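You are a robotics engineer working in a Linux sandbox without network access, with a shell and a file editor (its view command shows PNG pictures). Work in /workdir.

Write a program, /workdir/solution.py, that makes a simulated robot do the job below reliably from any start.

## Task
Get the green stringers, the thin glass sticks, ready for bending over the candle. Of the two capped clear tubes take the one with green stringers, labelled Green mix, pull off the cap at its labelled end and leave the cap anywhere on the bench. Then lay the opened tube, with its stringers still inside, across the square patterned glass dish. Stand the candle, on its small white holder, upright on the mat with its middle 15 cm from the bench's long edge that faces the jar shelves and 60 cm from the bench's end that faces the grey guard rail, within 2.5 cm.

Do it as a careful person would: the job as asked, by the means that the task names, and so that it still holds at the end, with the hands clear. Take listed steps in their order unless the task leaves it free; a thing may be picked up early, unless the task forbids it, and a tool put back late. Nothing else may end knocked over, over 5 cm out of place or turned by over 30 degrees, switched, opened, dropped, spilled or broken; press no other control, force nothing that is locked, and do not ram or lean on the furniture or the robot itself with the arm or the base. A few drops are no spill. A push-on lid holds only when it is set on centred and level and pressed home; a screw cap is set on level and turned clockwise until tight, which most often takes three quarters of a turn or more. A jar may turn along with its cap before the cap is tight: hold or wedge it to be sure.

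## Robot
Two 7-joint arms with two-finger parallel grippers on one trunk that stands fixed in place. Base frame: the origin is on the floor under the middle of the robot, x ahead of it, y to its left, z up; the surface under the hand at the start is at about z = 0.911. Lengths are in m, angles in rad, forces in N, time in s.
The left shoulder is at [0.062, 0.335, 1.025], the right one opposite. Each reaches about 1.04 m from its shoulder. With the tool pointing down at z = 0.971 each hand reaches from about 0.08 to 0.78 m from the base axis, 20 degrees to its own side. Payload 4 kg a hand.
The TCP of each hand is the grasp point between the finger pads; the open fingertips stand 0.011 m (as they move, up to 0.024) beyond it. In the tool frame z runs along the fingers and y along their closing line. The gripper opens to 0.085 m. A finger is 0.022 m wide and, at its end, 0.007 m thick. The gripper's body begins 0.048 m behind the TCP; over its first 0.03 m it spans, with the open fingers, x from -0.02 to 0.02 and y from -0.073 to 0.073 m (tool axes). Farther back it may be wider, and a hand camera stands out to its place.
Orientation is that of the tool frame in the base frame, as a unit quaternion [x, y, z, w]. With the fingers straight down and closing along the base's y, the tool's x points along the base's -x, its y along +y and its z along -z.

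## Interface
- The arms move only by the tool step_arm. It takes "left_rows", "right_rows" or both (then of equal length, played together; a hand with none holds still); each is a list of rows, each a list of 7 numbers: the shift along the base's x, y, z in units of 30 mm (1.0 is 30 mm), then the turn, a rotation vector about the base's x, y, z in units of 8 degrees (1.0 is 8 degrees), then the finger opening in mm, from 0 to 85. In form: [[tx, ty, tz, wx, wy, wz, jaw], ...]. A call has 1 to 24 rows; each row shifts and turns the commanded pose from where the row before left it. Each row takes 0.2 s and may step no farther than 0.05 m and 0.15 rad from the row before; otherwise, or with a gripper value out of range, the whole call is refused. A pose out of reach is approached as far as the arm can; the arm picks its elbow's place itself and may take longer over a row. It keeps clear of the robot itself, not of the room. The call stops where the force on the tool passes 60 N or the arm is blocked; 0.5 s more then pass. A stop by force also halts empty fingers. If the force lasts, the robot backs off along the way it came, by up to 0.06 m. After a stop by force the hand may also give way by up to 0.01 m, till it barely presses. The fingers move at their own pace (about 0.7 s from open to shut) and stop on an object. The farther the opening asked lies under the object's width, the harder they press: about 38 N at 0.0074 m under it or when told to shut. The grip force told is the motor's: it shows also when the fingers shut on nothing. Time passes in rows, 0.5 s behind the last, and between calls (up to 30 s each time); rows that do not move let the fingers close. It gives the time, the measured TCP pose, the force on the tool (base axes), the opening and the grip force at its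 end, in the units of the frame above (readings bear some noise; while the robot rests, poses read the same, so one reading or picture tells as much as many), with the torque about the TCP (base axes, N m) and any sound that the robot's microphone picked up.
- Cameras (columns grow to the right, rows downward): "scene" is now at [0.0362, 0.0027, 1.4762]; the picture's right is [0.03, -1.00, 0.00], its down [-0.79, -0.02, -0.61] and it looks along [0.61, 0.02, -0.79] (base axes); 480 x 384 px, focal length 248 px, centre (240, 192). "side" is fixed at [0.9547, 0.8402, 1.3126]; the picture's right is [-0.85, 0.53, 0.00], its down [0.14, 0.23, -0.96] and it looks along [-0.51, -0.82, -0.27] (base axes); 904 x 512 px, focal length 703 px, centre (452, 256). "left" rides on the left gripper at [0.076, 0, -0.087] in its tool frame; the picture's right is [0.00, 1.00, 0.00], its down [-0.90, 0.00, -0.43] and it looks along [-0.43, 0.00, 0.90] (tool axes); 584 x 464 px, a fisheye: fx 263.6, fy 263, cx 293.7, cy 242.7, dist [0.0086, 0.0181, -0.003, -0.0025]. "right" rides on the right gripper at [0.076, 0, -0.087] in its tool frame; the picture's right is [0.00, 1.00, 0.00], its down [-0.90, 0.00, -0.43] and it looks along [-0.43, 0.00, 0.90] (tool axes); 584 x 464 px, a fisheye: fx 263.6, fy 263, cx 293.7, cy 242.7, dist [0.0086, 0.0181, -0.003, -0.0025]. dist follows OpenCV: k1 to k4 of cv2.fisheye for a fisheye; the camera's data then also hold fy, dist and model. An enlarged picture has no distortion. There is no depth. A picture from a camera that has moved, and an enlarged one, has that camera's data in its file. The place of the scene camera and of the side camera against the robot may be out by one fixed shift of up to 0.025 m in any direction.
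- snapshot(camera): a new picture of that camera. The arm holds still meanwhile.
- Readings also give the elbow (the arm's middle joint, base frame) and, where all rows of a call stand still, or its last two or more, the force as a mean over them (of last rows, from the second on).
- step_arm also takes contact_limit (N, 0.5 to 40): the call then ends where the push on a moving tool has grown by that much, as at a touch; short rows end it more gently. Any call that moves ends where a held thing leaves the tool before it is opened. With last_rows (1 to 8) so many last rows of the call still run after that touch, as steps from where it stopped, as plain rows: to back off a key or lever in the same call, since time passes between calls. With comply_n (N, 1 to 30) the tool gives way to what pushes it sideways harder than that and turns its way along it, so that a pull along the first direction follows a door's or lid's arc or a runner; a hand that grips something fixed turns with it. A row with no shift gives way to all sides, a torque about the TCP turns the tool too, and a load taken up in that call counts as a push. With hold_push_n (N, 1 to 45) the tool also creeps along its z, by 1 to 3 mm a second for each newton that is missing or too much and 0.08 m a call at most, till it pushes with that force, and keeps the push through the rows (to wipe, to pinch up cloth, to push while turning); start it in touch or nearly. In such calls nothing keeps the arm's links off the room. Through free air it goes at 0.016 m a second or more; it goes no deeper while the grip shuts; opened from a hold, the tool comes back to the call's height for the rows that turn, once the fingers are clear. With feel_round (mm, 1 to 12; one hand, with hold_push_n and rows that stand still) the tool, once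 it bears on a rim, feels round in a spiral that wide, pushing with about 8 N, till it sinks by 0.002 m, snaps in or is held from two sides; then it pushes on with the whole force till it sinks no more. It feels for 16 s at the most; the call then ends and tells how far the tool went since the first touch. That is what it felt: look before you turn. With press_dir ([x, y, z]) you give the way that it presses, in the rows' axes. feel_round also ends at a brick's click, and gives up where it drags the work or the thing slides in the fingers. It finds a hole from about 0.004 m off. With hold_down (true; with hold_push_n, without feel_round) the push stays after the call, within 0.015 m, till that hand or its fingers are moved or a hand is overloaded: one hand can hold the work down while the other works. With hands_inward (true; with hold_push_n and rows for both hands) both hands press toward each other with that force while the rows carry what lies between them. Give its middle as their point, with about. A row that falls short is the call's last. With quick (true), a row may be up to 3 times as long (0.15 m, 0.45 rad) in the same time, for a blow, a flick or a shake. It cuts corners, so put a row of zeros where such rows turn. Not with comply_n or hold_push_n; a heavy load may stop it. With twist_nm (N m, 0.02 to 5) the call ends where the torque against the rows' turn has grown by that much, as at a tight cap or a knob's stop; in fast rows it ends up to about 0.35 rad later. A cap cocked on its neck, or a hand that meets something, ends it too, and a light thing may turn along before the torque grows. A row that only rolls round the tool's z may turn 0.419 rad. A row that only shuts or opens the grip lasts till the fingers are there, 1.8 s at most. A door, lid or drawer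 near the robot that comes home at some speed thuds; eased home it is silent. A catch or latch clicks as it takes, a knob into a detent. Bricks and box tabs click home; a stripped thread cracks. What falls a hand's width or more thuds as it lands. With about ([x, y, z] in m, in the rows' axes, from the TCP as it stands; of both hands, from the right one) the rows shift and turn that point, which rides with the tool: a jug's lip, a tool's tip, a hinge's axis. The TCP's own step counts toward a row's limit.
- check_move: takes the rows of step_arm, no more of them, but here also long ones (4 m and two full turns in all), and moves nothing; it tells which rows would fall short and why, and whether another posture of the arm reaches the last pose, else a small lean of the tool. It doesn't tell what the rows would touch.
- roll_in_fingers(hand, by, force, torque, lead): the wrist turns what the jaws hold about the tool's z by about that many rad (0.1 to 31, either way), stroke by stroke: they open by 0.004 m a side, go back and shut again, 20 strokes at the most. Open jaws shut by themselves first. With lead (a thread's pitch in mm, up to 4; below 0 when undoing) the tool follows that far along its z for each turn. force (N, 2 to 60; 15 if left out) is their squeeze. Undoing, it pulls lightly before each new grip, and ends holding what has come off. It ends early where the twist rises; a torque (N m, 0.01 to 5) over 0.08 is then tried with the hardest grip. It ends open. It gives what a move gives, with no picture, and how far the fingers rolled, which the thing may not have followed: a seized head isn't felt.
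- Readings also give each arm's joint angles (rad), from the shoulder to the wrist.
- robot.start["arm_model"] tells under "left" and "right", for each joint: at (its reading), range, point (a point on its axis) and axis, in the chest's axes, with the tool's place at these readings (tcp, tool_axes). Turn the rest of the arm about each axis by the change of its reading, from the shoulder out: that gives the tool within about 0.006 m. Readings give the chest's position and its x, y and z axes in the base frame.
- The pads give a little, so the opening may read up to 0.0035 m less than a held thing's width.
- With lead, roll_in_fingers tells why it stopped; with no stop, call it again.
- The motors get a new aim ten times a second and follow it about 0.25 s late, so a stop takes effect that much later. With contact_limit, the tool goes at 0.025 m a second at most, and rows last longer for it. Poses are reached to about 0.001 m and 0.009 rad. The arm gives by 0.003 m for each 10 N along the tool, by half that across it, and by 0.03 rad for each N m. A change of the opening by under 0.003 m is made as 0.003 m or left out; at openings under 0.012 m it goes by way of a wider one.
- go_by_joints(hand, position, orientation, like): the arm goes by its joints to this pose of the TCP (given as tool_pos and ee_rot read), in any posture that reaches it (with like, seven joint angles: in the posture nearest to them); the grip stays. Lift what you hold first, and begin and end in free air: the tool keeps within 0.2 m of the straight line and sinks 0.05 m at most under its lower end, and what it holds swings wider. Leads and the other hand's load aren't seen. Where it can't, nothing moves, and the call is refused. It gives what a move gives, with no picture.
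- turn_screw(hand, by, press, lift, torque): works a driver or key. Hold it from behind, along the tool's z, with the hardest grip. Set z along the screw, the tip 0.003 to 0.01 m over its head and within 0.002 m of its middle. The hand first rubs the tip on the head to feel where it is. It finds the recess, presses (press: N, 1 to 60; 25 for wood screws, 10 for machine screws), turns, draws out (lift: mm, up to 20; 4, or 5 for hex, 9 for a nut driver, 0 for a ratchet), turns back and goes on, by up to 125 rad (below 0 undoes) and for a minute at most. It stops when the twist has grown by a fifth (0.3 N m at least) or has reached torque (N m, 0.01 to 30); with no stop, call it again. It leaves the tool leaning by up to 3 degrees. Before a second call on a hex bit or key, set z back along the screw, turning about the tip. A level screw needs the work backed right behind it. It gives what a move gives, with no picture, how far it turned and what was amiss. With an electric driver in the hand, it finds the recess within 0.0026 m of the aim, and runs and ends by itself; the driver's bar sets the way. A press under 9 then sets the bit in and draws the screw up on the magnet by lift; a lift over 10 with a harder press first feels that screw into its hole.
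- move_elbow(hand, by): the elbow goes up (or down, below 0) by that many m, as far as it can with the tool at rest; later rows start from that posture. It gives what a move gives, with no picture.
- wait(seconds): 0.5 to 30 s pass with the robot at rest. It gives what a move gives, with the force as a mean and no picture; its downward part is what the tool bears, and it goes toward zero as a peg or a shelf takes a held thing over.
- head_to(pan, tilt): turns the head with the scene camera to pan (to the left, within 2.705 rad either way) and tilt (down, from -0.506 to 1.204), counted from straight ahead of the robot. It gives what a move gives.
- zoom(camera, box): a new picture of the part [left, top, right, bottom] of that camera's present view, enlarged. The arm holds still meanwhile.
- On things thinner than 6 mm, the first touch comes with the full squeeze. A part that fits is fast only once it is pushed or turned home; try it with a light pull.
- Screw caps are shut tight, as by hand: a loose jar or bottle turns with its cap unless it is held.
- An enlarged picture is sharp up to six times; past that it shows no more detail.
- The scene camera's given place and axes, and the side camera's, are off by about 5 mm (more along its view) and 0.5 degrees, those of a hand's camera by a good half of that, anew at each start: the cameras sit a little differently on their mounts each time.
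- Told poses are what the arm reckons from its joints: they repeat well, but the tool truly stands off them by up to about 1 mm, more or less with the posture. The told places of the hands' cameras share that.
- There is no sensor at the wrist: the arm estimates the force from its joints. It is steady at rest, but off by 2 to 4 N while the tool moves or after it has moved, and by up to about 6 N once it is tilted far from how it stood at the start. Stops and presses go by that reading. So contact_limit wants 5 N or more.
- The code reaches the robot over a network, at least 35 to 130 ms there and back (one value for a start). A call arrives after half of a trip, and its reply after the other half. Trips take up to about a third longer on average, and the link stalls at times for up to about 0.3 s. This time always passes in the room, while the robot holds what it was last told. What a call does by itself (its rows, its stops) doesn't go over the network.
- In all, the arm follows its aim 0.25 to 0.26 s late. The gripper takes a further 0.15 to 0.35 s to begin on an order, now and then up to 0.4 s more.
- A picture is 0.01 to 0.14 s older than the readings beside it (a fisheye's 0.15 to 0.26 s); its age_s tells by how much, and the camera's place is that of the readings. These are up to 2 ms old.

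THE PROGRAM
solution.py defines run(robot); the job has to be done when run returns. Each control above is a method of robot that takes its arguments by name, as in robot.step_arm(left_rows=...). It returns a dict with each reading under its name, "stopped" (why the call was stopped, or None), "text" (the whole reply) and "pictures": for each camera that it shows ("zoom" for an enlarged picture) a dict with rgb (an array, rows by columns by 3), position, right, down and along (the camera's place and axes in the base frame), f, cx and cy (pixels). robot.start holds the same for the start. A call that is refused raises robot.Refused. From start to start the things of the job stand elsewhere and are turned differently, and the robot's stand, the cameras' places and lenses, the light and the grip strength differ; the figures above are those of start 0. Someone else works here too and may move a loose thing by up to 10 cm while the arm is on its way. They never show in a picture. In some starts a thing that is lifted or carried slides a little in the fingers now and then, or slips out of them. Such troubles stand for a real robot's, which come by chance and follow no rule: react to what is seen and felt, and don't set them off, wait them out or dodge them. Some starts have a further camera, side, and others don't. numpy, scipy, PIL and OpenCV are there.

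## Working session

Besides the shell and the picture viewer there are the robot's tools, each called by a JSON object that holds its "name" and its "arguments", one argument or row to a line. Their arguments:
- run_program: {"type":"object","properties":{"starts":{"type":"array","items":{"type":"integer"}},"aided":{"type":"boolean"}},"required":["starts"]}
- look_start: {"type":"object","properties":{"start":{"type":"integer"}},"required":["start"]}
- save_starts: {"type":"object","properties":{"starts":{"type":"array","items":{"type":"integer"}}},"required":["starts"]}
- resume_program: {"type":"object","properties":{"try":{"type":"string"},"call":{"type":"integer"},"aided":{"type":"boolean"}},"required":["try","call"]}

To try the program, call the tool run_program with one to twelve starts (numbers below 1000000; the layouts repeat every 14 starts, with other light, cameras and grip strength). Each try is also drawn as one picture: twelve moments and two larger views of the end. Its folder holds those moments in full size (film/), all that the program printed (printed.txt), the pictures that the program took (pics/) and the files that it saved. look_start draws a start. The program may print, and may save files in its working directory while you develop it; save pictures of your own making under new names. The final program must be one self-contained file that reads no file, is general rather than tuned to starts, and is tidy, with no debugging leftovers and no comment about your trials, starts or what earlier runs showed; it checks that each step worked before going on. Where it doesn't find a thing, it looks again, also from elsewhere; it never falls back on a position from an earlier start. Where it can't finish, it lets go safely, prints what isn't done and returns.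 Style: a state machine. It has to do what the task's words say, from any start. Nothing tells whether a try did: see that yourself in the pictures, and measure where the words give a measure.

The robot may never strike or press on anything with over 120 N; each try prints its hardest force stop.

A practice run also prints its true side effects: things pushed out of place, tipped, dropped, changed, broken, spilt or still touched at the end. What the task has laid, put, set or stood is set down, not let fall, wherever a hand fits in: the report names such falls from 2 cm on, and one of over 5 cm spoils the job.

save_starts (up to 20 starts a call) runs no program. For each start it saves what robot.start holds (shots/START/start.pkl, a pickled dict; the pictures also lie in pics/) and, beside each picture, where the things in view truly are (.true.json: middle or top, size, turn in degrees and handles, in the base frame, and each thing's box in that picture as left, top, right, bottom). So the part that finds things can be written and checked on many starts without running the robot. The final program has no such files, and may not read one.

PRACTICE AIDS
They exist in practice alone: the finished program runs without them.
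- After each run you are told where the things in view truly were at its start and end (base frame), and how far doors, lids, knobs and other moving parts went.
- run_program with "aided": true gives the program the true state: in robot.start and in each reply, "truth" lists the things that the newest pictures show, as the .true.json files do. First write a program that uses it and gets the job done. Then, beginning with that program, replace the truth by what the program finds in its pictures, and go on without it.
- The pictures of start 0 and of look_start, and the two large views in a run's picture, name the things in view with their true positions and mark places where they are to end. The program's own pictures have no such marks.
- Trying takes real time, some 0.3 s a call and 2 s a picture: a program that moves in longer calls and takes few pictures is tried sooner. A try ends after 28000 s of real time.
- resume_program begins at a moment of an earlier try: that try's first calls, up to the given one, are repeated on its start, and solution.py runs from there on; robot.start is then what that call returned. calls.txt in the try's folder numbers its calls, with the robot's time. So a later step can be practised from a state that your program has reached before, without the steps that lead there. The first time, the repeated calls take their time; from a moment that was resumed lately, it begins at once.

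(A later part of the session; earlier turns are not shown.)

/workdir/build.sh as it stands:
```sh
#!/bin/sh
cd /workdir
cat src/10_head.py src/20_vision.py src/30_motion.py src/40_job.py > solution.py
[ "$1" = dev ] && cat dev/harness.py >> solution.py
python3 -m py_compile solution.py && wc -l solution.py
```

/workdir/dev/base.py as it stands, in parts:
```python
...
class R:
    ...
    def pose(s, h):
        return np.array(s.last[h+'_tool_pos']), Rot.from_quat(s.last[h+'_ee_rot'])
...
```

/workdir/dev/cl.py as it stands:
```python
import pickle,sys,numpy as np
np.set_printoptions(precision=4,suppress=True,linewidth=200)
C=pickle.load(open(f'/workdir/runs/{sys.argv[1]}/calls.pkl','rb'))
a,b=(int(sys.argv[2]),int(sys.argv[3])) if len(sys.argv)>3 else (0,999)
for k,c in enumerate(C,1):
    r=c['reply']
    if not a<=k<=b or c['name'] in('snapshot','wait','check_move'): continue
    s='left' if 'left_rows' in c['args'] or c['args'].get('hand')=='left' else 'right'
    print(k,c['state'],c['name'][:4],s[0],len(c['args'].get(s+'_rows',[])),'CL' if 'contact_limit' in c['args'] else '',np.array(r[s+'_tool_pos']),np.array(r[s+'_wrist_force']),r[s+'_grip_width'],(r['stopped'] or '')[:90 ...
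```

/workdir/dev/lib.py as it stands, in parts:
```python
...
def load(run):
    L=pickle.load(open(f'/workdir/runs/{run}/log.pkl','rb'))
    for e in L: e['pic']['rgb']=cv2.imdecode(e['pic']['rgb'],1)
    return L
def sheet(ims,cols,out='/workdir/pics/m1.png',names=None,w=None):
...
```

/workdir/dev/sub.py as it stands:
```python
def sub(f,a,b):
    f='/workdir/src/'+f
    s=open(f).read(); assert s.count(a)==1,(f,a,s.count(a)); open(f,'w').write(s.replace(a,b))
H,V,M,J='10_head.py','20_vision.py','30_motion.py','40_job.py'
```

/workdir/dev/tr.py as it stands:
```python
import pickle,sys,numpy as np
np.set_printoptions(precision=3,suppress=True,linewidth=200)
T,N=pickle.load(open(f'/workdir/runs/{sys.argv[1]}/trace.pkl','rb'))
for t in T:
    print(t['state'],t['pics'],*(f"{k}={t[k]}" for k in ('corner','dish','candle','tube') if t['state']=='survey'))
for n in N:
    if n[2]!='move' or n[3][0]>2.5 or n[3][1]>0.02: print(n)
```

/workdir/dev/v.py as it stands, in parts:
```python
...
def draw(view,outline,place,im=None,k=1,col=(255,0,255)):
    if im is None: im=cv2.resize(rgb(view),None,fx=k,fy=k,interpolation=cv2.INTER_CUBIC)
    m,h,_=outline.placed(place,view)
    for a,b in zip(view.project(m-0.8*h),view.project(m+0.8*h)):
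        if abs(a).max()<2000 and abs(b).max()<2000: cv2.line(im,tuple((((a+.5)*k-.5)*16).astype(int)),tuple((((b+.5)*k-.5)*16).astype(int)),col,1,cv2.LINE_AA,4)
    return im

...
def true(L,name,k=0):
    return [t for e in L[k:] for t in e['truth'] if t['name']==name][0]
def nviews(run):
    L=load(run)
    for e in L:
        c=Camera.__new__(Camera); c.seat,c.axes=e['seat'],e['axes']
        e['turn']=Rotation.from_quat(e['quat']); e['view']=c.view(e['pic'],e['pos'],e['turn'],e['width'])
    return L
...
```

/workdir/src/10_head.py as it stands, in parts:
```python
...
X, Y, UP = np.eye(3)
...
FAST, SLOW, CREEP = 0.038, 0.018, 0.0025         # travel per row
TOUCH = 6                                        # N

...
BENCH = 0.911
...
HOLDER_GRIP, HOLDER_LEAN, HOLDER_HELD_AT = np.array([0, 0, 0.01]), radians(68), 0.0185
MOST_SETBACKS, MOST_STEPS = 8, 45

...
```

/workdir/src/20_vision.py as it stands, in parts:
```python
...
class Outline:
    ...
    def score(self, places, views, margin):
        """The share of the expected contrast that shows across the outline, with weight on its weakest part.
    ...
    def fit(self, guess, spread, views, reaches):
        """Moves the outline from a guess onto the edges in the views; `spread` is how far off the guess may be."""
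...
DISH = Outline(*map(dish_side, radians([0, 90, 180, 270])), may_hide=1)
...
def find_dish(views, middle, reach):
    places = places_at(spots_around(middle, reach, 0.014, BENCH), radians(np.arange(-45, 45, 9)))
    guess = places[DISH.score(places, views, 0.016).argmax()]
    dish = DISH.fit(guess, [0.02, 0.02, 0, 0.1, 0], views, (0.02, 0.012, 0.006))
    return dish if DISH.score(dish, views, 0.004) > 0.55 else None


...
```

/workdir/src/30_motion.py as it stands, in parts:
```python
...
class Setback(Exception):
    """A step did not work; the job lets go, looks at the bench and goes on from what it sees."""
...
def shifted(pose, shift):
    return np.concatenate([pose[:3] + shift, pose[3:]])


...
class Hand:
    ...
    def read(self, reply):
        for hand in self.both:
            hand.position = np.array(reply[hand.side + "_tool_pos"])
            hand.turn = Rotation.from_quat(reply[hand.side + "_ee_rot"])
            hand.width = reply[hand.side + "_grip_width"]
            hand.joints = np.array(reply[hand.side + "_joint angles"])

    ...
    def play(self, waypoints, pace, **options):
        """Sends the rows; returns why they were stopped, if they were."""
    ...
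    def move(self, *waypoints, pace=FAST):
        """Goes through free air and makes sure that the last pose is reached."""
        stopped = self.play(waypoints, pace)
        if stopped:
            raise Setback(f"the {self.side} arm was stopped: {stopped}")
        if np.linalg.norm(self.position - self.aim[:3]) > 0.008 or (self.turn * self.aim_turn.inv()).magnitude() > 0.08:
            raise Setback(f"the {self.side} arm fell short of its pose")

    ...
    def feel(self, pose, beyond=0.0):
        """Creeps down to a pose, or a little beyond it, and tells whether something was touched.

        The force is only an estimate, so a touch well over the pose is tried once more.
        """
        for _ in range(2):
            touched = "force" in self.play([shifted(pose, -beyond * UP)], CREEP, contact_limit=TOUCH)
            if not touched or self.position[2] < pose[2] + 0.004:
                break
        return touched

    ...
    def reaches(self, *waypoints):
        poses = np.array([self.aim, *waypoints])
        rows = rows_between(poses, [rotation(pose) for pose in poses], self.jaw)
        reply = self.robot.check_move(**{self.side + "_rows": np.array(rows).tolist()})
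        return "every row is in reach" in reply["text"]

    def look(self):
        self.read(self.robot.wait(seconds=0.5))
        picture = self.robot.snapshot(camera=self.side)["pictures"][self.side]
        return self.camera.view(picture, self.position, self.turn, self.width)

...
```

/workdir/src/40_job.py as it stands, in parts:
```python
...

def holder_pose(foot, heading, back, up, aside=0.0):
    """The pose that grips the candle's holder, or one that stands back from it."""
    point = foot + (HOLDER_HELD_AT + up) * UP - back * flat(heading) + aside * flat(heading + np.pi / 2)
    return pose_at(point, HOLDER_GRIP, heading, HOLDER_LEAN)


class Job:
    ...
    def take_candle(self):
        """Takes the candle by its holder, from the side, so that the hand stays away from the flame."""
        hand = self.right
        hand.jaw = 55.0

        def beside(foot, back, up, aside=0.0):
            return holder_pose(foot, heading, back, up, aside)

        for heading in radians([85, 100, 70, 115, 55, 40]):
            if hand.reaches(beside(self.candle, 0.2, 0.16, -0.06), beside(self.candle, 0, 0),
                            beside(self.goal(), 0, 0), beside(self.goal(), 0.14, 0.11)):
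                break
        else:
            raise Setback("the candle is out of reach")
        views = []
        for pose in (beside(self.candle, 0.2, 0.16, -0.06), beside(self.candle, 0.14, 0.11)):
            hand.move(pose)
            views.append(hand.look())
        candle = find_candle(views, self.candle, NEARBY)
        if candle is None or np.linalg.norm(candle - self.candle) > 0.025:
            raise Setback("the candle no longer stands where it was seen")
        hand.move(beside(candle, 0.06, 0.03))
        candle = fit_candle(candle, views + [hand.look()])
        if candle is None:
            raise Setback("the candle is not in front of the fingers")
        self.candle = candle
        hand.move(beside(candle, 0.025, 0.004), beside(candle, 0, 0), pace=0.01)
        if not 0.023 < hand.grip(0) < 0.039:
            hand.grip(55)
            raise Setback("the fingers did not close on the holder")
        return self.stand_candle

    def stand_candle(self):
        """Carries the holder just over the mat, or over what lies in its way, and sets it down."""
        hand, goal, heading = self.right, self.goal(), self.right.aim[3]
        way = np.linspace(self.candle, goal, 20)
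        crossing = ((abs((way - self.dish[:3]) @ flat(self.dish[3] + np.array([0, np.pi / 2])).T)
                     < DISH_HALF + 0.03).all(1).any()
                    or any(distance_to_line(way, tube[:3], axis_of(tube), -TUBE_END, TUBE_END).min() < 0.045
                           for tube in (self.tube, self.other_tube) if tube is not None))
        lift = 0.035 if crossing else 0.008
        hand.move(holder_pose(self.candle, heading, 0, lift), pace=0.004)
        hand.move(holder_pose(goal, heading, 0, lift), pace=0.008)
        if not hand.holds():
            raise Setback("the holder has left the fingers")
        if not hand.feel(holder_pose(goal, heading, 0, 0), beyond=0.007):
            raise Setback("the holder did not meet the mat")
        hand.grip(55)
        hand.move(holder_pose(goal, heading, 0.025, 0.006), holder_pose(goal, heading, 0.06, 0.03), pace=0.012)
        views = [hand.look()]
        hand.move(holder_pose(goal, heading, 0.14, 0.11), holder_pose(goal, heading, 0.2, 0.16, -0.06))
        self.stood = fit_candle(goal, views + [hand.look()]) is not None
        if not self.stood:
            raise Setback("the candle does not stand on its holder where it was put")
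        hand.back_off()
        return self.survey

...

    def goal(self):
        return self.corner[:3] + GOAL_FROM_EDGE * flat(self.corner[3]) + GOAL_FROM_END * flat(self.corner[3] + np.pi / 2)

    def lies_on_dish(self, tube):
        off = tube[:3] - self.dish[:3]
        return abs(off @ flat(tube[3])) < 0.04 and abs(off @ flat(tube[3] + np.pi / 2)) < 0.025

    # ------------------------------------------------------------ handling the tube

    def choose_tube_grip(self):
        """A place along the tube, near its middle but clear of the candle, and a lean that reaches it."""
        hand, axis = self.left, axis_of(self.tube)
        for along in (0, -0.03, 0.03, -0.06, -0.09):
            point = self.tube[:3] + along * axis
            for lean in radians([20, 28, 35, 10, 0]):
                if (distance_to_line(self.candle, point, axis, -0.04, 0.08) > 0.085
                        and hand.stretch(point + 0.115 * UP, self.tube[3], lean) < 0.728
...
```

{"name": "run_program", "arguments": {
  "starts": [29,117],
  "aided": true
}}

```text
start 29: the program ran to its end; ended at 200 s after 128 calls; force stops 0; side effects: none; picture: runs/016_start29/film.png
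truly, at the start (base frame, m): stringer tube middle [0.508, -0.226, 0.921], turned 69.0 degrees; fused glass dish middle [0.477, 0.306, 0.923], turned -79.0 degrees; kiln post middle [0.524, 0.05, 0.92], turned 87.0 degrees; mesh mat top [0.55, 0.01, 0.911], turned 90.0 degrees; stringer section middle [0.38, 0.149, 0.912], turned to 0.0 degrees (shut 0.0, open 135.0); candle middle [0.524, 0.052, 0.968], turned 90.0 degrees; stringer tube middle [0.518, -0.258, 0.921], turned 70.0 degrees; stringer bundle middle [0.506, -0.225, 0.92], turned 69.0 degrees; stringer section middle [0.434, -0.137, 0.914], turned to -0.0 degrees (shut 0.0, open 135.0); stringer section middle [0.469, -0.153, 0.914], turned to -0.0 degrees (shut 0.0, open 135.0); stringer bundle middle [0.516, -0.257, 0.92], turned 70.0 degrees; stringer section middle [0.491, -0.161, 0.914], turned to 0.0 degrees (shut 0.0, open 135.0); stringer section middle [0.447, -0.13, 0.912], turned to -0.0 degrees (shut 0.0, open 135.0); stringer section middle [0.504, -0.17, 0.914], turned to -0.0 degrees (shut 0.0, open 135.0); stringer section middle [0.411, -0.112, 0.912], turned to -0.0 degrees (shut 0.0, open 135.0); stringer section middle [0.418, -0.109, 0.912], turned to 0.0 degrees (shut 0.0, open 135.0)
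truly, at the end (base frame, m): stringer tube middle [0.479, 0.305, 0.934], turned 102.0 degrees; fused glass dish middle [0.477, 0.306, 0.923], turned -79.0 degrees; kiln post middle [0.423, 0.024, 0.92], turned 85.0 degrees; mesh mat top [0.55, 0.01, 0.911], turned 90.0 degrees; tube cap middle [0.549, -0.427, 0.915], turned -65.0 degrees; stringer bundle middle [0.48, 0.305, 0.933], turned 102.0 degrees; tube cap middle [0.671, -0.372, 0.916], turned 90.0 degrees; tube cap middle [0.724, -0.335, 0.921], turned 70.0 degrees; stringer bundle middle [0.516, -0.258, 0.92], turned 70.0 degrees; stringer tube middle [0.517, -0.258, 0.921], turned 70.0 degrees; stringer tube middle [0.708, -0.269, 0.919], turned -116.0 degrees; stringer section middle [0.768, -0.299, 0.915], turned to 0.0 degrees (shut 0.0, open 135.0); stringer section middle [0.802, -0.316, 0.915], turned to 0.0 degrees (shut 0.0, open 135.0); stringer section middle [0.817, -0.326, 0.915], turned to -0.0 degrees (shut 0.0, open 135.0); stringer section middle [0.842, -0.33, 0.915], turned to 0.0 degrees (shut 0.0, open 135.0); stringer section middle [0.85, -0.34, 0.914], turned to -0.0 degrees (shut 0.0, open 135.0)
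truly, parts that move: stringer section turns from 0 (shut) to 135 (open) degrees: 0 at the start, 0 to 0 on the way, 0 at the end; stringer section turns from 0 (shut) to 135 (open) degrees: -0 at the start, -0 to -0 on the way, -0 at the end; stringer section turns from 0 (shut) to 135 (open) degrees: -0 at the start, -0 to -0 on the way, -0 at the end; stringer section turns from 0 (shut) to 135 (open) degrees: 0 at the start, 0 to 0 on the way, 0 at the end; stringer section turns from 0 (shut) to 135 (open) degrees: -0 at the start, -0 to -0 on the way, -0 at the end; stringer section turns from 0 (shut) to 135 (open) degrees: -0 at the start, -0 to -0 on the way, -0 at the end; stringer section turns from 0 (shut) to 135 (open) degrees: -0 at the start, -0 to -0 on the way, -0 at the end; stringer section turns from 0 (shut) to 135 (open) degrees: 0 at the start, 0 to 0 on the way, 0 at the end
The job is done.
survey take_tube present_tube pull_cap put_cap lay_tube take_candle stand_candle survey

start 117: the program ran to its end; ended at 199 s after 129 calls; force stops 0; side effects: none; picture: runs/016_start117/film.png
truly, at the start (base frame, m): stringer tube middle [0.458, -0.226, 0.921], turned 69.0 degrees; fused glass dish middle [0.478, 0.27, 0.923], turned 1.0 degrees; kiln post middle [0.474, 0.05, 0.92], turned 87.0 degrees; mesh mat top [0.5, 0.01, 0.911], turned 90.0 degrees; candle middle [0.474, 0.052, 0.968], turned 90.0 degrees; tweezers middle [0.407, -0.064, 0.912], turned -6.0 degrees; tweezers arm middle [0.419, -0.065, 0.916], turned to -0.0 degrees (shut 0.0, open 4.0); stringer section middle [0.384, -0.137, 0.914], turned to -0.0 degrees (shut 0.0, open 135.0); stringer section middle [0.325, -0.095, 0.912], turned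 to -0.0 degrees (shut 0.0, open 135.0); stringer section middle [0.332, -0.092, 0.912], turned to 0.0 degrees (shut 0.0, open 135.0); stringer section middle [0.415, -0.157, 0.914], turned to -0.0 degrees (shut 0.0, open 135.0); stringer bundle middle [0.456, -0.226, 0.92], turned 69.0 degrees; stringer tube middle [0.467, -0.258, 0.921], turned 70.0 degrees; stringer bundle middle [0.466, -0.258, 0.92], turned 70.0 degrees; glass tile middle [0.621, 0.151, 0.915], turned 110.0 degrees; glass tile middle [0.65, 0.168, 0.915], turned 125.0 degrees
truly, at the end (base frame, m): stringer tube middle [0.479, 0.269, 0.934], turned 91.0 degrees; fused glass dish middle [0.478, 0.27, 0.923], turned 1.0 degrees; kiln post middle [0.372, 0.025, 0.92], turned 85.0 degrees; mesh mat top [0.5, 0.01, 0.911], turned 90.0 degrees; tube cap middle [0.532, -0.43, 0.915], turned -66.0 degrees; tube cap middle [0.621, -0.373, 0.916], turned 90.0 degrees; tube cap middle [0.674, -0.335, 0.921], turned 70.0 degrees; stringer bundle middle [0.479, 0.269, 0.933], turned 91.0 degrees; stringer tube middle [0.658, -0.27, 0.919], turned -116.0 degrees; stringer section middle [0.696, -0.292, 0.915], turned to 0.0 degrees (shut 0.0, open 135.0); stringer section middle [0.661, -0.276, 0.914], turned to 0.0 degrees (shut 0.0, open 135.0); stringer section middle [0.682, -0.283, 0.915], turned to 0.0 degrees (shut 0.0, open 135.0); stringer section middle [0.7, -0.289, 0.915], turned to 0.0 degrees (shut 0.0, open 135.0); stringer section middle [0.717, -0.3, 0.915], turned to 0.0 degrees (shut 0.0, open 135.0); stringer section middle [0.665, -0.272, 0.915], turned to 0.0 degrees (shut 0.0, open 135.0); stringer section middle [0.732, -0.309, 0.915], turned to 0.0 degrees (shut 0.0, open 135.0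)
truly, parts that move: tweezers arm turns from 0 (shut) to 4 (open) degrees: -0 at the start, -0 to -0 on the way, -0 at the end; stringer section turns from 0 (shut) to 135 (open) degrees: -0 at the start, -0 to -0 on the way, -0 at the end; stringer section turns from 0 (shut) to 135 (open) degrees: -0 at the start, -0 to -0 on the way, -0 at the end; stringer section turns from 0 (shut) to 135 (open) degrees: 0 at the start, 0 to 0 on the way, 0 at the end; stringer section turns from 0 (shut) to 135 (open) degrees: -0 at the start, -0 to -0 on the way, -0 at the end; stringer section turns from 0 (shut) to 135 (open) degrees: 0 at the start, 0 to 0 on the way, 0 at the end; stringer section turns from 0 (shut) to 135 (open) degrees: -0 at the start, -0 to -0 on the way, -0 at the end; stringer section turns from 0 (shut) to 135 (open) degrees: -0 at the start, -0 to -0 on the way, -0 at the end
The job is done.
survey take_tube present_tube pull_cap put_cap lay_tube take_candle stand_candle survey
```

View /workdir/runs/016_start29/film.png

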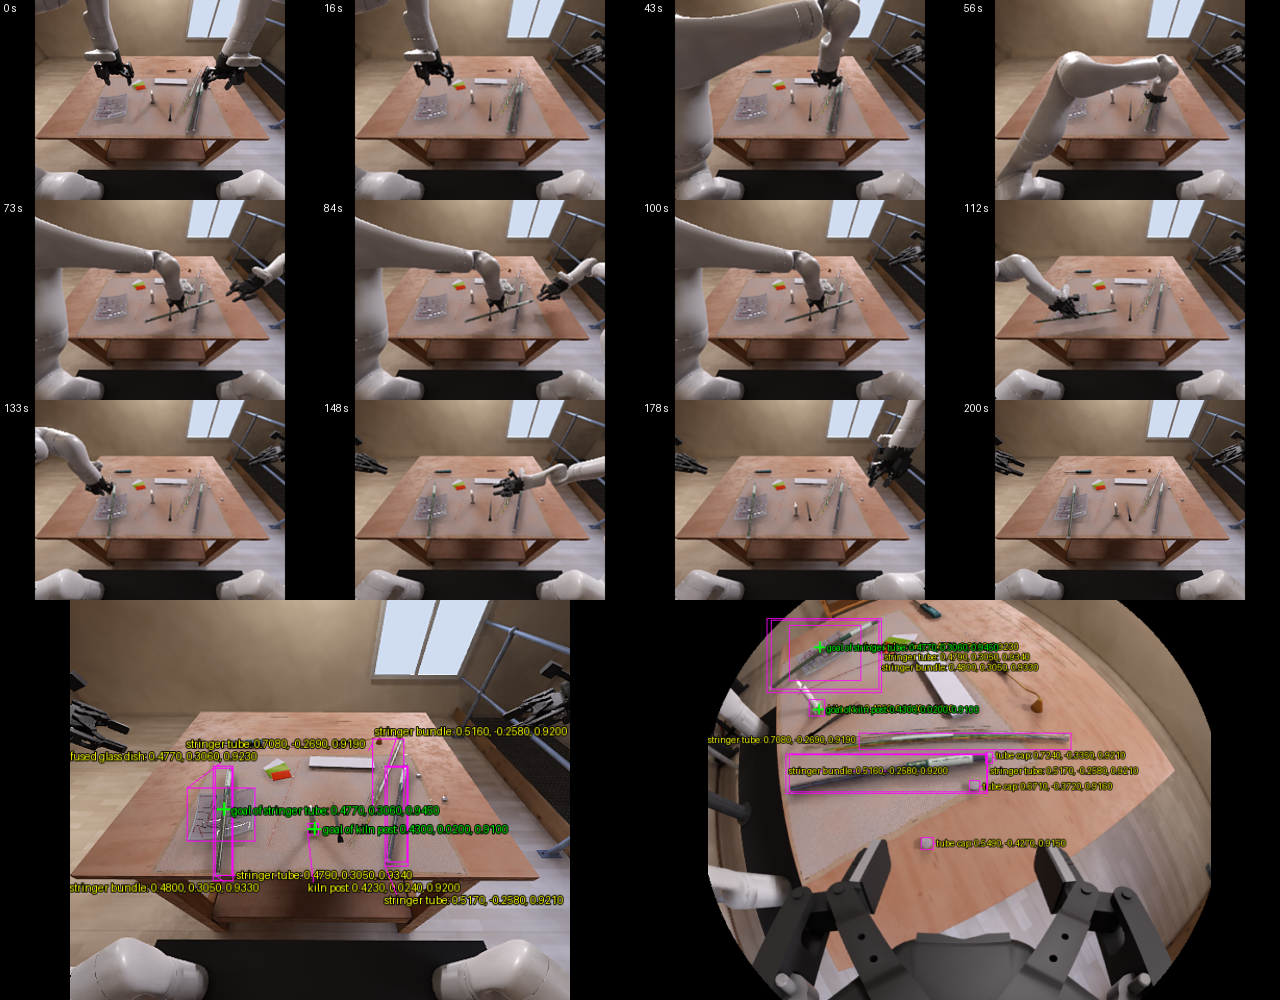

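```bash
cd /workdir && python3 dev/tr.py 016_start29 | tail -5; python3 dev/cl.py 016_start29 90 112; python3 dev/cl.py 016_start117 96 106
```

```text
('lay_tube', 23, 'feel', (True, [0.0012, -0.0021, 0.0001]))
('lay_tube', 23, 'grip', 0.0258)
('take_candle', 27, 'grip', 0.0277)
('stand_candle', 27, 'feel', (True, [-0.0005, -0.0, -0.0004]))
('stand_candle', 27, 'grip', 0.0555)
90 take_candle step r 10  [ 0.5657 -0.1576  1.0916] [-0.2 -0.7 -1.6] 0.0547 
93 take_candle step r 3  [ 0.5106 -0.0929  1.0411] [ 1.1 -0.4 -1.4] 0.0547 
96 take_candle step r 3  [ 0.5173 -0.0161  0.9623] [ 0.1 -1.4 -1. ] 0.0547 
99 take_candle step r 7  [0.5218 0.0431 0.9327] [ 2.1 -2.5 -0.4] 0.0547 
100 take_candle step r 1  [0.5217 0.0442 0.9329] [ 2.  -2.7 -0.4] 0.0277 
101 stand_candle step r 3  [0.5217 0.0439 0.9404] [ 0.5 -1.  -1.9] 0.0277 
102 stand_candle step r 13  [0.4219 0.0159 0.9404] [ 0.4  1.2 -1.3] 0.0277 
103 stand_candle step r 7 CL [0.4221 0.0164 0.9328] [-0.2 -0.4  1.4] 0.0277 stopped in row 6 (right hand): the force on the tool changed by as much as was asked; the 
104 stand_candle step r 1  [0.4221 0.0164 0.9328] [-0.2 -0.2  0.9] 0.0555 
105 stand_candle step r 6  [ 0.4172 -0.0433  0.9629] [ 0.3  0.2 -0.2] 0.0551 
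108 stand_candle step r 6  [ 0.4644 -0.1877  1.0932] [-1.1 -0.7 -2.2] 0.0551 
111 stand_candle step r 4  [ 0.4595 -0.2527  1.1207] [ 1.   1.6 -1.7] 0.0555 
112 survey go_b r 0  [ 0.4001 -0.3295  1.1805] [ 1.1  0.6 -3.1] 0.0551 
96 take_candle step r 3  [ 0.4684 -0.0155  0.9627] [ 3.6 -0.3  1.2] 0.0557 
99 take_candle step r 7  [0.4737 0.0447 0.9313] [ 3.5 -1.8  1. ] 0.0557 
100 take_candle step r 1  [0.4737 0.0444 0.9315] [ 3.2 -2.   1.2] 0.0275 
101 stand_candle step r 3  [0.4746 0.0445 0.9397] [ 2.1 -0.1 -1.8] 0.0275 
102 stand_candle step r 14  [0.3716 0.0181 0.9408] [ 5.7 -0.7  1.2] 0.0275 
103 stand_candle step r 7 CL [0.372  0.0183 0.9408] [5.1 0.2 1.8] 0.0275 stopped in row 3 (right hand): the force on the tool changed by as much as was asked; the 
104 stand_candle step r 7 CL [0.372  0.0182 0.9408] [5.2 0.3 2.7] 0.0275 stopped in row 3 (right hand): the force on the tool changed by as much as was asked; the 
105 stand_candle step r 1  [0.372  0.0182 0.9407] [5.1 0.  1.4] 0.0551 
106 stand_candle step r 6  [ 0.3665 -0.0416  0.9634] [ 3.4  0.9 -0.1] 0.0551 
```

```bash
cd /workdir && python3 - <<'E'
import pickle,numpy as np
C=pickle.load(open(f'runs/016_start117/calls.pkl','rb'))
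for k in (98,100,101,102,103,104):
    x=C[k]['reply']; print(k+1,x['clock'],x['right_tool_pos'],x['right_wrist_force'],x['right_moment'],x['right_joint angles'],x['right_elbow'],x['stopped'])
print(C[102]['args']); print(C[102]['reply']['text'])
for r in ('016_start29','015_start11','015_start13'):
  C=pickle.load(open(f'runs/{r}/calls.pkl','rb'))
  ks=[k for k,c in enumerate(C) if c['state']=='stand_candle']
  for k in ks[:3]:
    x=C[k]['reply']; print(r,k+1,x['clock'],x['right_tool_pos'],x['right_wrist_force'],x['right_moment'],x['right_joint angles'],x['right_elbow'],x['stopped'])
E
```

```text
99 150.7 [0.4737, 0.0447, 0.9313] [3.5, -1.8, 1.0] [0.0, 0.13, 0.48] [-0.227, 0.86, -0.667, 2.007, -1.559, 0.639, 2.763] [0.3671, -0.408, 1.302] None
101 153.9 [0.4746, 0.0445, 0.9397] [2.1, -0.1, -1.8] [0.12, 0.03, 0.21] [-0.229, 0.841, -0.668, 2.004, -1.541, 0.642, 2.73] [0.3609, -0.4069, 1.3079] None
102 157.3 [0.3716, 0.0181, 0.9408] [5.7, -0.7, 1.2] [-0.03, 0.28, 0.75] [-0.122, 0.677, -0.452, 2.353, -1.827, 0.871, 3.056] [0.3191, -0.3682, 1.3552] None
103 158.7 [0.372, 0.0183, 0.9408] [5.1, 0.2, 1.8] [-0.12, 0.32, 0.63] [-0.093, 0.668, -0.41, 2.353, -1.822, 0.899, 3.049] [0.317, -0.36, 1.3559] stopped in row 3 (right hand): the force on the tool changed by as much as was asked; the commanded pose now lies on the row's line, as far along as the tool got
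104 159.9 [0.372, 0.0182, 0.9408] [5.2, 0.3, 2.7] [-0.17, 0.26, 0.67] [-0.093, 0.67, -0.41, 2.353, -1.822, 0.901, 3.049] [0.318, -0.3599, 1.356] stopped in row 3 (right hand): the force on the tool changed by as much as was asked; the commanded pose now lies on the row's line, as far along as the tool got
105 161.2 [0.372, 0.0182, 0.9407] [5.1, 0.0, 1.4] [-0.17, 0.23, 0.66] [-0.093, 0.67, -0.41, 2.353, -1.822, 0.901, 3.049] [0.318, -0.3599, 1.356] None
{'right_rows': [[0.0, 0.0, -0.07142857142857044, 0.0, 0.0, 0.0, 0.0], [0.0, 0.0, -0.07142857142857414, 0.0, 0.0, 0.0, 0.0], [0.0, 0.0, -0.07142857142857044, 0.0, 0.0, 0.0, 0.0], [0.0, 0.0, -0.07142857142857044, 0.0, 0.0, 0.0, 0.0], [0.0, 0.0, -0.07142857142857044, 0.0, 0.0, 0.0, 0.0], [0.0, 0.0, -0.07142857142857414, 0.0, 0.0, 0.0, 0.0], [0.0, 0.0, -0.07142857142857044, 0.0, 0.0, 0.0, 0.0]], 'contact_limit': 6}
clock: 158.7
left_tool_pos: [0.5, 0.4798, 1.1806]
left_ee_rot: [0.801, -0.48, 0.307, 0.184]
left_wrist_force: [2.6, -1.9, -2.1]
left_moment: [0.2, 0.19, -0.04]
left_grip_width: 0.0261
left_finger_force: 0.0
left_joint angles: [-1.196, 0.496, -0.764, 1.159, -0.396, 1.611, 1.559]
left_elbow: [0.1251, 0.515, 1.3969]
right_tool_pos: [0.372, 0.0183, 0.9408]
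right_ee_rot: [0.611, 0.562, 0.412, -0.376]
right_wrist_force: [5.1, 0.2, 1.8]
right_moment: [-0.12, 0.32, 0.63]
right_grip_width: 0.0275
right_finger_force: 41.4
right_joint angles: [-0.093, 0.668, -0.41, 2.353, -1.822, 0.899, 3.049]
right_elbow: [0.317, -0.36, 1.3559]
right joints allow a turn about the tool's z of: [6.283, 0.0]
chest position: [0.0001, 0.0001, 1.0248]
chest axes: [[1.0, 0.0, 0.0], [0.0, 1.0, 0.0], [0.0, 0.0, 1.0]]
head pan, tilt: [0.051, 0.99]
stopped in row 3 (right hand): the force on the tool changed by as much as was asked; the commanded pose now lies on the row's line, as far along as the tool got
016_start29 101 156.9 [0.5217, 0.0439, 0.9404] [0.5, -1.0, -1.9] [0.11, -0.09, 0.06] [-0.232, 0.892, -0.668, 1.85, -1.368, 0.648, 2.543] [0.375, -0.4111, 1.2918] None
016_start29 102 160.1 [0.4219, 0.0159, 0.9404] [0.4, 1.2, -1.3] [-0.06, 0.02, -0.05] [-0.342, 0.815, -0.738, 2.196, -1.67, 0.632, 2.934] [0.3441, -0.4379, 1.316] None
016_start29 103 161.9 [0.4221, 0.0164, 0.9328] [-0.2, -0.4, 1.4] [-0.34, -0.04, -0.08] [-0.333, 0.836, -0.724, 2.196, -1.686, 0.635, 2.965] [0.35, -0.438, 1.3101] stopped in row 6 (right hand): the force on the tool changed by as much as was asked; the commanded pose now lies on the row's line, as far along as the tool got
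015_start11 105 153.9 [0.4725, 0.0384, 0.9632] [-0.8, -0.2, -2.5] [0.12, 0.12, -0.39] [-0.243, 0.744, -0.691, 1.997, -1.443, 0.611, 2.539] [0.3318, -0.404, 1.3369] None
015_start11 106 156.7 [0.3719, 0.017, 0.9631] [1.7, 0.6, -1.2] [-0.06, 0.27, 0.1] [-0.302, 0.628, -0.728, 2.327, -1.775, 0.653, 2.908] [0.291, -0.4088, 1.3668] None
015_start11 107 158.7 [0.3715, 0.0171, 0.9544] [0.9, -0.3, 0.2] [0.02, 0.22, -0.05] [-0.284, 0.654, -0.707, 2.334, -1.806, 0.66, 2.962] [0.3011, -0.408, 1.3608] stopped in row 7 (right hand): the force on the tool changed by as much as was asked; the commanded pose now lies on the row's line, as far along as the tool got
015_start13 115 180.6 [0.4735, 0.0398, 0.963] [-2.0, -0.6, -1.7] [0.22, -0.24, -0.36] [-0.08, 0.672, -0.44, 1.997, -1.517, 0.782, 2.564] [0.3189, -0.357, 1.3562] None
015_start13 116 183.6 [0.373, 0.0125, 0.963] [-2.5, 0.3, -1.1] [0.3, -0.34, -0.54] [-0.133, 0.553, -0.459, 2.33, -1.73, 0.826, 2.855] [0.276, -0.3649, 1.3839] None
015_start13 117 185.5 [0.3729, 0.0123, 0.9543] [-3.1, 0.4, 0.2] [0.16, -0.38, -0.54] [-0.122, 0.579, -0.449, 2.335, -1.752, 0.827, 2.901] [0.286, -0.364, 1.378] stopped in row 7 (right hand): the force on the tool changed by as much as was asked; the commanded pose now lies on the row's line, as far along as the tool got
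```

```bash
cd /workdir && python3 - <<'E'
import pickle,numpy as np
s=pickle.load(open('shots/0/start.pkl','rb'))
for k,v in s['arm_model']['right'].items(): print(k,v)
C=pickle.load(open(f'runs/015_start117/calls.pkl','rb'))
ks=[k for k,c in enumerate(C) if c['state']=='stand_candle']
for k in ks[:3]:
    x=C[k]['reply']; print(k+1,x['clock'],x['right_tool_pos'],x['right_wrist_force'],x['right_moment'],x['right_joint angles'],x['right_elbow'],x['stopped'])
E
ls dev
```

```text
at [1.01369, -0.05149, 0.50737, 1.38021, 0.02513, 1.80572, 2.64156]
range [[-3.05433, 3.05433], [-2.19911, 2.19911], [-3.05433, 3.05433], [0.03491, 2.53073], [-3.05433, 3.05433], [-2.04204, 2.04204], [-3.05433, 3.05433]]
point [[0.06, -0.33, -0.1284], [0.0646, -0.3328, 0.0], [0.0643, -0.3454, 0.2101], [0.0554, -0.349, 0.4204], [0.2301, -0.2461, 0.4691], [0.3204, -0.1965, 0.4938], [0.3204, -0.1962, 0.3264]]
axis [[0.0, 0.0, 1.0], [-0.8487, 0.5288, 0.0], [0.0272, 0.0436, -0.9987], [-0.4853, 0.874, 0.025], [-0.853, -0.4669, -0.2332], [-0.4803, 0.8771, 0.0005], [-0.0003, -0.0007, 1.0]]
slides [False, False, False, False, False, False, False]
tcp [0.3204, -0.1961, 0.1843]
tool_axes [[-1.0, -0.001, -0.0003], [-0.001, 1.0, 0.0007], [0.0003, 0.0007, -1.0]]
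101 156.7 [0.473, 0.0405, 0.9627] [3.5, -0.6, 0.6] [-0.07, 0.2, 0.54] [-0.239, 0.752, -0.689, 1.986, -1.426, 0.618, 2.539] [0.3349, -0.4039, 1.3351] None
102 159.5 [0.371, 0.0168, 0.9627] [5.7, 0.5, 1.7] [-0.06, 0.33, 0.73] [-0.309, 0.637, -0.733, 2.323, -1.759, 0.653, 2.913] [0.2928, -0.4118, 1.3648] None
103 160.7 [0.3701, 0.0165, 0.9629] [4.2, 0.0, 2.0] [-0.12, 0.29, 0.59] [-0.309, 0.637, -0.731, 2.323, -1.756, 0.654, 2.911] [0.2929, -0.4121, 1.366] stopped in row 3 (right hand): the force on the tool changed by as much as was asked; the commanded pose now lies on the row's line, as far along as the tool got
base.py
chk1.py
cl.py
collect.py
collect2.py
harness.py
hold.py
lib.py
m1.py
m2.py
mk.py
mont.py
pool.pkl
sub.py
t1.py
t10.py
t11.py
t2.py
t3.py
t4.py
t5.py
t6.py
t7.py
t8.py
t9.py
tp.py
tr.py
v.py
```

```bash
cd /workdir && cat > dev/ik.py <<'E'
import pickle,numpy as np
from scipy.spatial.transform import Rotation as R
from scipy.optimize import least_squares
s=pickle.load(open('/workdir/shots/0/start.pkl','rb'))
def fk(q,side='right'):
    m=s['arm_model'][side]; p=np.array(m['tcp']); T=R.from_matrix(np.array(m['tool_axes']).T); el=np.array(m['point'][3])
    for k in range(6,-1,-1):
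        r=R.from_rotvec(np.array(m['axis'][k])*(q[k]-m['at'][k])); o=np.array(m['point'][k]); p=o+r.apply(p-o); T=r*T
        if k<3: el=o+r.apply(el-o)
    return p+[0,0,1.025],T,el+[0,0,1.025]
def ik(pose,q0,j3=None,side='right'):
    T0=R.from_euler("ZYX",[pose[3],-pose[4],np.pi])
    def f(q):
        p,T,_=fk(q,side); return np.r_[p-pose[:3],0.3*(T*T0.inv()).as_rotvec(),0.01*(q[2]-(q0[2] if j3 is None else j3))]
    r=least_squares(f,q0); return r.x,np.linalg.norm(r.fun[:6])
if __name__=='__main__':
  np.set_printoptions(precision=2,suppress=True)
  for xy in ((0.524,0.05),(0.372,0.025),(0.372,-0.025)):
    for lean in (68,60):
      for h in (70,85,100,110):
        for j3 in (-0.7,-0.4):
            q,e=ik(np.array([*xy,0.932,np.radians(h),np.radians(lean)]),np.array([-0.1,0.67,-0.4,2.3,-1.8,0.9,3.0]),j3)
            print(xy,lean,h,q,round(e,4),fk(q)[2])
E
python3 dev/ik.py
```

```text
(0.524, 0.05) 68 70 [-0.19  0.86 -0.7   2.06 -2.16  0.58  3.17] 0.0 [ 0.37 -0.4   1.3 ]
(0.524, 0.05) 68 70 [ 0.01  0.76 -0.4   2.07 -2.08  0.77  2.97] 0.0 [ 0.35 -0.33  1.33]
(0.524, 0.05) 68 85 [-0.23  0.93 -0.7   1.84 -1.36  0.61  2.55] 0.0 [ 0.38 -0.41  1.28]
(0.524, 0.05) 68 85 [-0.05  0.83 -0.4   1.84 -1.5   0.83  2.6 ] 0.0 [ 0.37 -0.35  1.31]
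(0.524, 0.05) 68 100 [-0.21  1.02 -0.7   1.56 -0.85  0.85  2.18] 0.0 [ 0.41 -0.41  1.25]
(0.524, 0.05) 68 100 [-0.05  0.93 -0.4   1.57 -1.1   1.03  2.33] 0.0 [ 0.4  -0.35  1.28]
(0.524, 0.05) 68 110 [-0.16  1.09 -0.7   1.35 -0.66  1.07  2.06] 0.0 [ 0.43 -0.39  1.22]
(0.524, 0.05) 68 110 [-0.02  1.01 -0.4   1.36 -0.92  1.21  2.21] 0.0 [ 0.42 -0.34  1.25]
(0.524, 0.05) 60 70 [-0.15  0.77 -0.7   2.01 -2.03  0.39  2.93] 0.0 [ 0.34 -0.38  1.33]
(0.524, 0.05) 60 70 [ 0.05  0.68 -0.4   2.02 -1.95  0.58  2.75] 0.0 [ 0.32 -0.32  1.35]
(0.524, 0.05) 60 85 [-0.19  0.85 -0.7   1.8  -1.15  0.52  2.26] 0.0 [ 0.37 -0.4   1.31]
(0.524, 0.05) 60 85 [-0.01  0.76 -0.4   1.81 -1.35  0.72  2.37] 0.0 [ 0.35 -0.34  1.33]
(0.524, 0.05) 60 100 [-0.17  0.95 -0.7   1.55 -0.71  0.81  2.  ] 0.0 [ 0.39 -0.39  1.27]
(0.524, 0.05) 60 100 [-0.01  0.86 -0.4   1.55 -0.98  0.96  2.17] 0.0 [ 0.38 -0.34  1.3 ]
(0.524, 0.05) 60 110 [-0.12  1.02 -0.7   1.35 -0.55  1.02  1.94] 0.0 [ 0.41 -0.38  1.25]
(0.524, 0.05) 60 110 [ 0.01  0.94 -0.4   1.36 -0.81  1.14  2.1 ] 0.0 [ 0.4  -0.33  1.27]
(0.372, 0.025) 68 70 [-0.12  0.79 -0.7   2.55 -2.59  0.93  3.61] 0.0 [ 0.35 -0.37  1.32]
(0.372, 0.025) 68 70 [ 0.08  0.69 -0.4   2.56 -2.44  1.06  3.4 ] 0.0 [ 0.33 -0.31  1.35]
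(0.372, 0.025) 68 85 [-0.27  0.8  -0.7   2.35 -1.92  0.69  3.2 ] 0.0 [ 0.35 -0.42  1.32]
(0.372, 0.025) 68 85 [-0.06  0.7  -0.4   2.35 -1.87  0.91  3.09] 0.0 [ 0.33 -0.35  1.35]
(0.372, 0.025) 68 100 [-0.29  0.85 -0.7   2.11 -1.26  0.72  2.68] 0.0 [ 0.36 -0.43  1.31]
(0.372, 0.025) 68 100 [-0.09  0.75 -0.4   2.11 -1.37  0.94  2.76] 0.0 [ 0.34 -0.36  1.33]
(0.372, 0.025) 68 110 [-0.26  0.9  -0.7   1.94 -0.95  0.84  2.45] 0.0 [ 0.37 -0.42  1.29]
(0.372, 0.025) 68 110 [-0.07  0.8  -0.4   1.95 -1.13  1.04  2.59] 0.0 [ 0.36 -0.36  1.32]
(0.372, 0.025) 60 70 [-0.08  0.61 -0.7   2.49 -2.59  0.69  3.42] 0.0 [ 0.3  -0.36  1.37]
(0.372, 0.025) 60 70 [ 0.13  0.53 -0.4   2.5  -2.42  0.8   3.2 ] 0.0 [ 0.27 -0.31  1.39]
(0.372, 0.025) 60 85 [-0.22  0.66 -0.7   2.31 -1.84  0.56  2.96] 0.0 [ 0.31 -0.39  1.36]
(0.372, 0.025) 60 85 [-0.01  0.57 -0.4   2.31 -1.79  0.75  2.88] 0.0 [ 0.29 -0.34  1.38]
(0.372, 0.025) 60 100 [-0.24  0.74 -0.7   2.09 -1.16  0.65  2.48] 0.0 [ 0.33 -0.4   1.34]
(0.372, 0.025) 60 100 [-0.04  0.65 -0.4   2.1  -1.29  0.85  2.58] 0.0 [ 0.31 -0.35  1.36]
(0.372, 0.025) 60 110 [-0.22  0.8  -0.7   1.93 -0.86  0.79  2.3 ] 0.0 [ 0.35 -0.4   1.32]
(0.372, 0.025) 60 110 [-0.03  0.71 -0.4   1.94 -1.05  0.96  2.45] 0.0 [ 0.33 -0.34  1.35]
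(0.372, -0.025) 68 70 [-0.33  0.8  -0.7   2.59 -2.39  0.88  3.6 ] 0.0 [ 0.34 -0.43  1.32]
(0.372, -0.025) 68 70 [-0.13  0.7  -0.4   2.6  -2.24  1.04  3.41] 0.0 [ 0.33 -0.37  1.35]
(0.372, -0.025) 68 85 [-0.44  0.8  -0.7   2.37 -1.7   0.7   3.1 ] 0.0 [ 0.33 -0.46  1.32]
(0.372, -0.025) 68 85 [-0.23  0.7  -0.4   2.38 -1.68  0.92  3.06] 0.0 [ 0.32 -0.4   1.35]
(0.372, -0.025) 68 100 [-0.43  0.84 -0.7   2.13 -1.11  0.78  2.64] 0.0 [ 0.34 -0.47  1.31]
(0.372, -0.025) 68 100 [-0.23  0.75 -0.4   2.14 -1.24  0.99  2.75] 0.0 [ 0.34 -0.4   1.34]
(0.372, -0.025) 68 110 [-0.38  0.89 -0.7   1.97 -0.85  0.91  2.44] 0.0 [ 0.36 -0.46  1.29]
(0.372, -0.025) 68 110 [-0.19  0.79 -0.4   1.97 -1.03  1.09  2.6 ] 0.0 [ 0.35 -0.39  1.32]
(0.372, -0.025) 60 70 [-0.28  0.6  -0.7   2.54 -2.36  0.69  3.35] 0.0 [ 0.28 -0.4   1.38]
(0.372, -0.025) 60 70 [-0.07  0.52 -0.4   2.55 -2.21  0.83  3.17] 0.0 [ 0.26 -0.35  1.39]
(0.372, -0.025) 60 85 [-0.38  0.65 -0.7   2.34 -1.62  0.61  2.87] 0.0 [ 0.29 -0.43  1.36]
(0.372, -0.025) 60 85 [-0.17  0.56 -0.4   2.35 -1.62  0.8   2.85] 0.0 [ 0.28 -0.37  1.38]
(0.372, -0.025) 60 100 [-0.38  0.73 -0.7   2.12 -1.04  0.72  2.47] 0.0 [ 0.31 -0.44  1.34]
(0.372, -0.025) 60 100 [-0.18  0.64 -0.4   2.13 -1.18  0.9   2.59] 0.0 [ 0.3  -0.38  1.36]
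(0.372, -0.025) 60 110 [-0.34  0.78 -0.7   1.97 -0.79  0.85  2.32] 0.0 [ 0.33 -0.43  1.33]
(0.372, -0.025) 60 110 [-0.15  0.69 -0.4   1.97 -0.97  1.01  2.48] 0.0 [ 0.32 -0.38  1.35]
```

```bash
cd /workdir && python3 - <<'E'
exec(open('/workdir/dev/sub.py').read())
sub(M,'''        The force is only an estimate, so a touch well over the pose is tried once more.
        """
        for _ in range(2):
            touched = "force" in self.play([shifted(pose, -beyond * UP)], CREEP, contact_limit=TOUCH)
''','''        Friction in the joints can pass for a light touch, so one well over the pose is tried again more firmly.
        """
        for force in TOUCHES:
            touched = "force" in self.play([shifted(pose, -beyond * UP)], CREEP, contact_limit=force)
''')
sub(H,"TOUCH = 6                                        # N","TOUCHES = 6, 12                                  # N")
sub(J,'''        hand = self.right
        hand.jaw = 55.0

        def beside(foot, back, up, aside=0.0):
            return holder_pose(foot, heading, back, up, aside)

        for heading in radians([85, 100, 70, 115, 55, 40]):
            if hand.reaches(beside(self.candle, 0.2, 0.16, -0.06), beside(self.candle, 0, 0),
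                            beside(self.goal(), 0, 0), beside(self.goal(), 0.14, 0.11)):
                break
        else:
            raise Setback("the candle is out of reach")
        views = []
        for pose in (beside(self.candle, 0.2, 0.16, -0.06), beside(self.candle, 0.14, 0.11)):
            hand.move(pose)
            views.append(hand.look())
''','''        hand, views = self.right, []
        hand.jaw = 55.0
        heading = self.first_in_reach(self.candle, radians([88, 102, 75, 115, 60]), HOLDER_APPROACH)
        for stand_off in HOLDER_APPROACH[:2]:
            hand.move(holder_pose(self.candle, heading, *stand_off))
            views.append(hand.look())
''')
sub(J,'''        hand.move(beside(candle, 0.06, 0.03))
''','''        hand.move(holder_pose(candle, heading, *HOLDER_APPROACH[2]))
''')
sub(J,'''        hand.move(beside(candle, 0.025, 0.004), beside(candle, 0, 0), pace=0.01)
''','''        hand.move(*(holder_pose(candle, heading, *stand_off) for stand_off in HOLDER_APPROACH[3:]), pace=0.01)
''')
sub(J,'''        hand, goal, heading = self.right, self.goal(), self.right.aim[3]
''','''        hand, goal = self.right, self.goal()
        heading = self.first_in_reach(goal, radians([102, 88, 115, 75]), HOLDER_APPROACH[::-1])
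''')
sub(J,'''        hand.move(holder_pose(self.candle, heading, 0, lift), pace=0.004)
        hand.move(holder_pose(goal, heading, 0, lift), pace=0.008)
''','''        hand.move(shifted(hand.aim, lift * UP), pace=0.004)
        hand.move(holder_pose(goal, heading, up=lift), pace=0.008)
''')
sub(J,'''hand.feel(holder_pose(goal, heading, 0, 0), beyond''','''hand.feel(holder_pose(goal, heading), beyond''')
sub(J,'''        hand.move(holder_pose(goal, heading, 0.025, 0.006), holder_pose(goal, heading, 0.06, 0.03), pace=0.012)
        views = [hand.look()]
        hand.move(holder_pose(goal, heading, 0.14, 0.11), holder_pose(goal, heading, 0.2, 0.16, -0.06))
''','''        retreat = [holder_pose(goal, heading, *stand_off) for stand_off in HOLDER_APPROACH[-2::-1]]
        hand.move(*retreat[:2], pace=0.012)
        views = [hand.look()]
        hand.move(*retreat[2:])
''')
sub(J,'''def holder_pose(foot, heading, back, up, aside=0.0):''','''def holder_pose(foot, heading, back=0.0, up=0.0, aside=0.0):''')
sub(J,'''    # ------------------------------------------------------------ handling the tube
''','''    def first_in_reach(self, foot, headings, stand_offs):
        """The first heading at which the right hand can go through these poses by the candle's holder."""
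        for heading in headings:
            if self.right.reaches(*(holder_pose(foot, heading, *stand_off) for stand_off in stand_offs)):
                return heading
        raise Setback("the right hand cannot reach the candle or its place")

    # ------------------------------------------------------------ handling the tube
''')
sub(H,'''MOST_SETBACKS,''','''HOLDER_APPROACH = [(0.2, 0.16, -0.06), (0.14, 0.11), (0.06, 0.03), (0.025, 0.005), (0, 0)]     # back, up, aside
MOST_SETBACKS,''')
E
./build.sh dev
cat > /tmp/a.py <<'E'
exec(open('/workdir/dev/v.py').read())
np.set_printoptions(precision=1,suppress=True,linewidth=170)
import os
WM,WR=np.array([0.52,0.0]),np.array([0.32,0.62])
for r in sorted(os.listdir('/workdir/runs')):
    if not r.startswith(('015','016')): continue
    L=nviews(r); t=true(L,'fused glass dish'); d=np.array([*t['centre'][:2],BENCH,radians(t['yaw']),0])
    ks=[k for k,e in enumerate(L) if e['tag']=='survey']
    for grp in (ks[:5],[k for k in ks if k>20][:5]):
        V=[L[k]['view'] for k in grp]
        f=DISH.fit(d,[0.02,0.02,0,0.1,0],V,(0.02,0.012,0.006))
        print(r,t['centre'],t['yaw'],'coarse %.2f fine %.2f'%(DISH.score(d,V,0.016),DISH.score(f,V,0.004)),[round(float(DISH.score(f,[v],0.004)),2) for v in V],find_dish(V,WM,WR) is not None, 1000*(f-d)[:2])
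L=nviews('015_start13'); t=true(L,'fused glass dish'); d=np.array([*t['centre'][:2],BENCH,radians(t['yaw']),0])
sheet([draw(L[k]['view'],DISH,d) for k in (1,2,3,4)],2)
E
python3 /tmp/a.py
```

```text
1068 solution.py
015_start102 [0.423, 0.284, 0.923] -90.0 coarse 0.75 fine 0.63 [-1.0, 0.49, 0.27, 0.94, 0.88] True [1.7 0.5]
015_start102 [0.423, 0.284, 0.923] -90.0 coarse 0.80 fine 0.64 [-1.0, 0.49, 0.33, 0.98, 0.8] True [1.9 0.2]
015_start11 [0.402, 0.252, 0.923] -63.0 coarse 0.76 fine 0.62 [-1.0, 0.25, 0.3, 0.89, 0.81] True [2.2 1.2]
015_start11 [0.402, 0.252, 0.923] -63.0 coarse 0.74 fine 0.63 [-1.0, 0.27, 0.32, 0.96, 0.84] True [2.2 1.1]
015_start117 [0.478, 0.27, 0.923] 1.0 coarse 0.69 fine 0.60 [-1.0, 0.35, 0.21, 0.9, 0.75] True [-0.8  0.9]
015_start117 [0.478, 0.27, 0.923] 1.0 coarse 0.66 fine 0.63 [-1.0, 0.6, 0.19, 0.92, 0.76] True [-0.5  0.7]
015_start13 [0.36, 0.266, 0.923] 72.0 coarse 0.63 fine 0.53 [-1.0, 0.04, 0.29, 0.99, 0.9] False [ 2.5 -0.2]
015_start13 [0.36, 0.266, 0.923] 72.0 coarse 0.67 fine 0.53 [-1.0, -0.02, 0.25, 0.99, 0.9] False [ 2.8 -0.3]
015_start22 [0.499, 0.271, 0.923] 82.0 coarse 0.71 fine 0.67 [-1.0, 0.28, 0.47, 0.92, 0.88] True [-0.1  0.7]
015_start22 [0.499, 0.271, 0.923] 82.0 coarse 0.78 fine 0.69 [-1.0, 0.35, 0.42, 0.98, 0.89] True [-0.1  0.5]
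015_start29 [0.477, 0.306, 0.923] -79.0 coarse 0.74 fine 0.63 [-1.0, 0.24, 0.33, 0.96, 0.74] True [0.7 1. ]
015_start29 [0.477, 0.306, 0.923] -79.0 coarse 0.75 fine 0.65 [-1.0, 0.39, 0.24, 0.94, 0.85] True [0.5 1.3]
016_start117 [0.478, 0.27, 0.923] 1.0 coarse 0.68 fine 0.62 [-1.0, 0.67, 0.18, 0.91, 0.7] True [-0.5  0.9]
016_start117 [0.478, 0.27, 0.923] 1.0 coarse 0.69 fine 0.59 [-1.0, 0.31, 0.13, 0.91, 0.81] True [-0.4  1.2]
016_start29 [0.477, 0.306, 0.923] -79.0 coarse 0.75 fine 0.62 [-1.0, 0.22, 0.31, 0.95, 0.75] True [0.3 1.5]
016_start29 [0.477, 0.306, 0.923] -79.0 coarse 0.76 fine 0.63 [-1.0, 0.28, 0.33, 0.97, 0.73] True [0.2 1.5]
```

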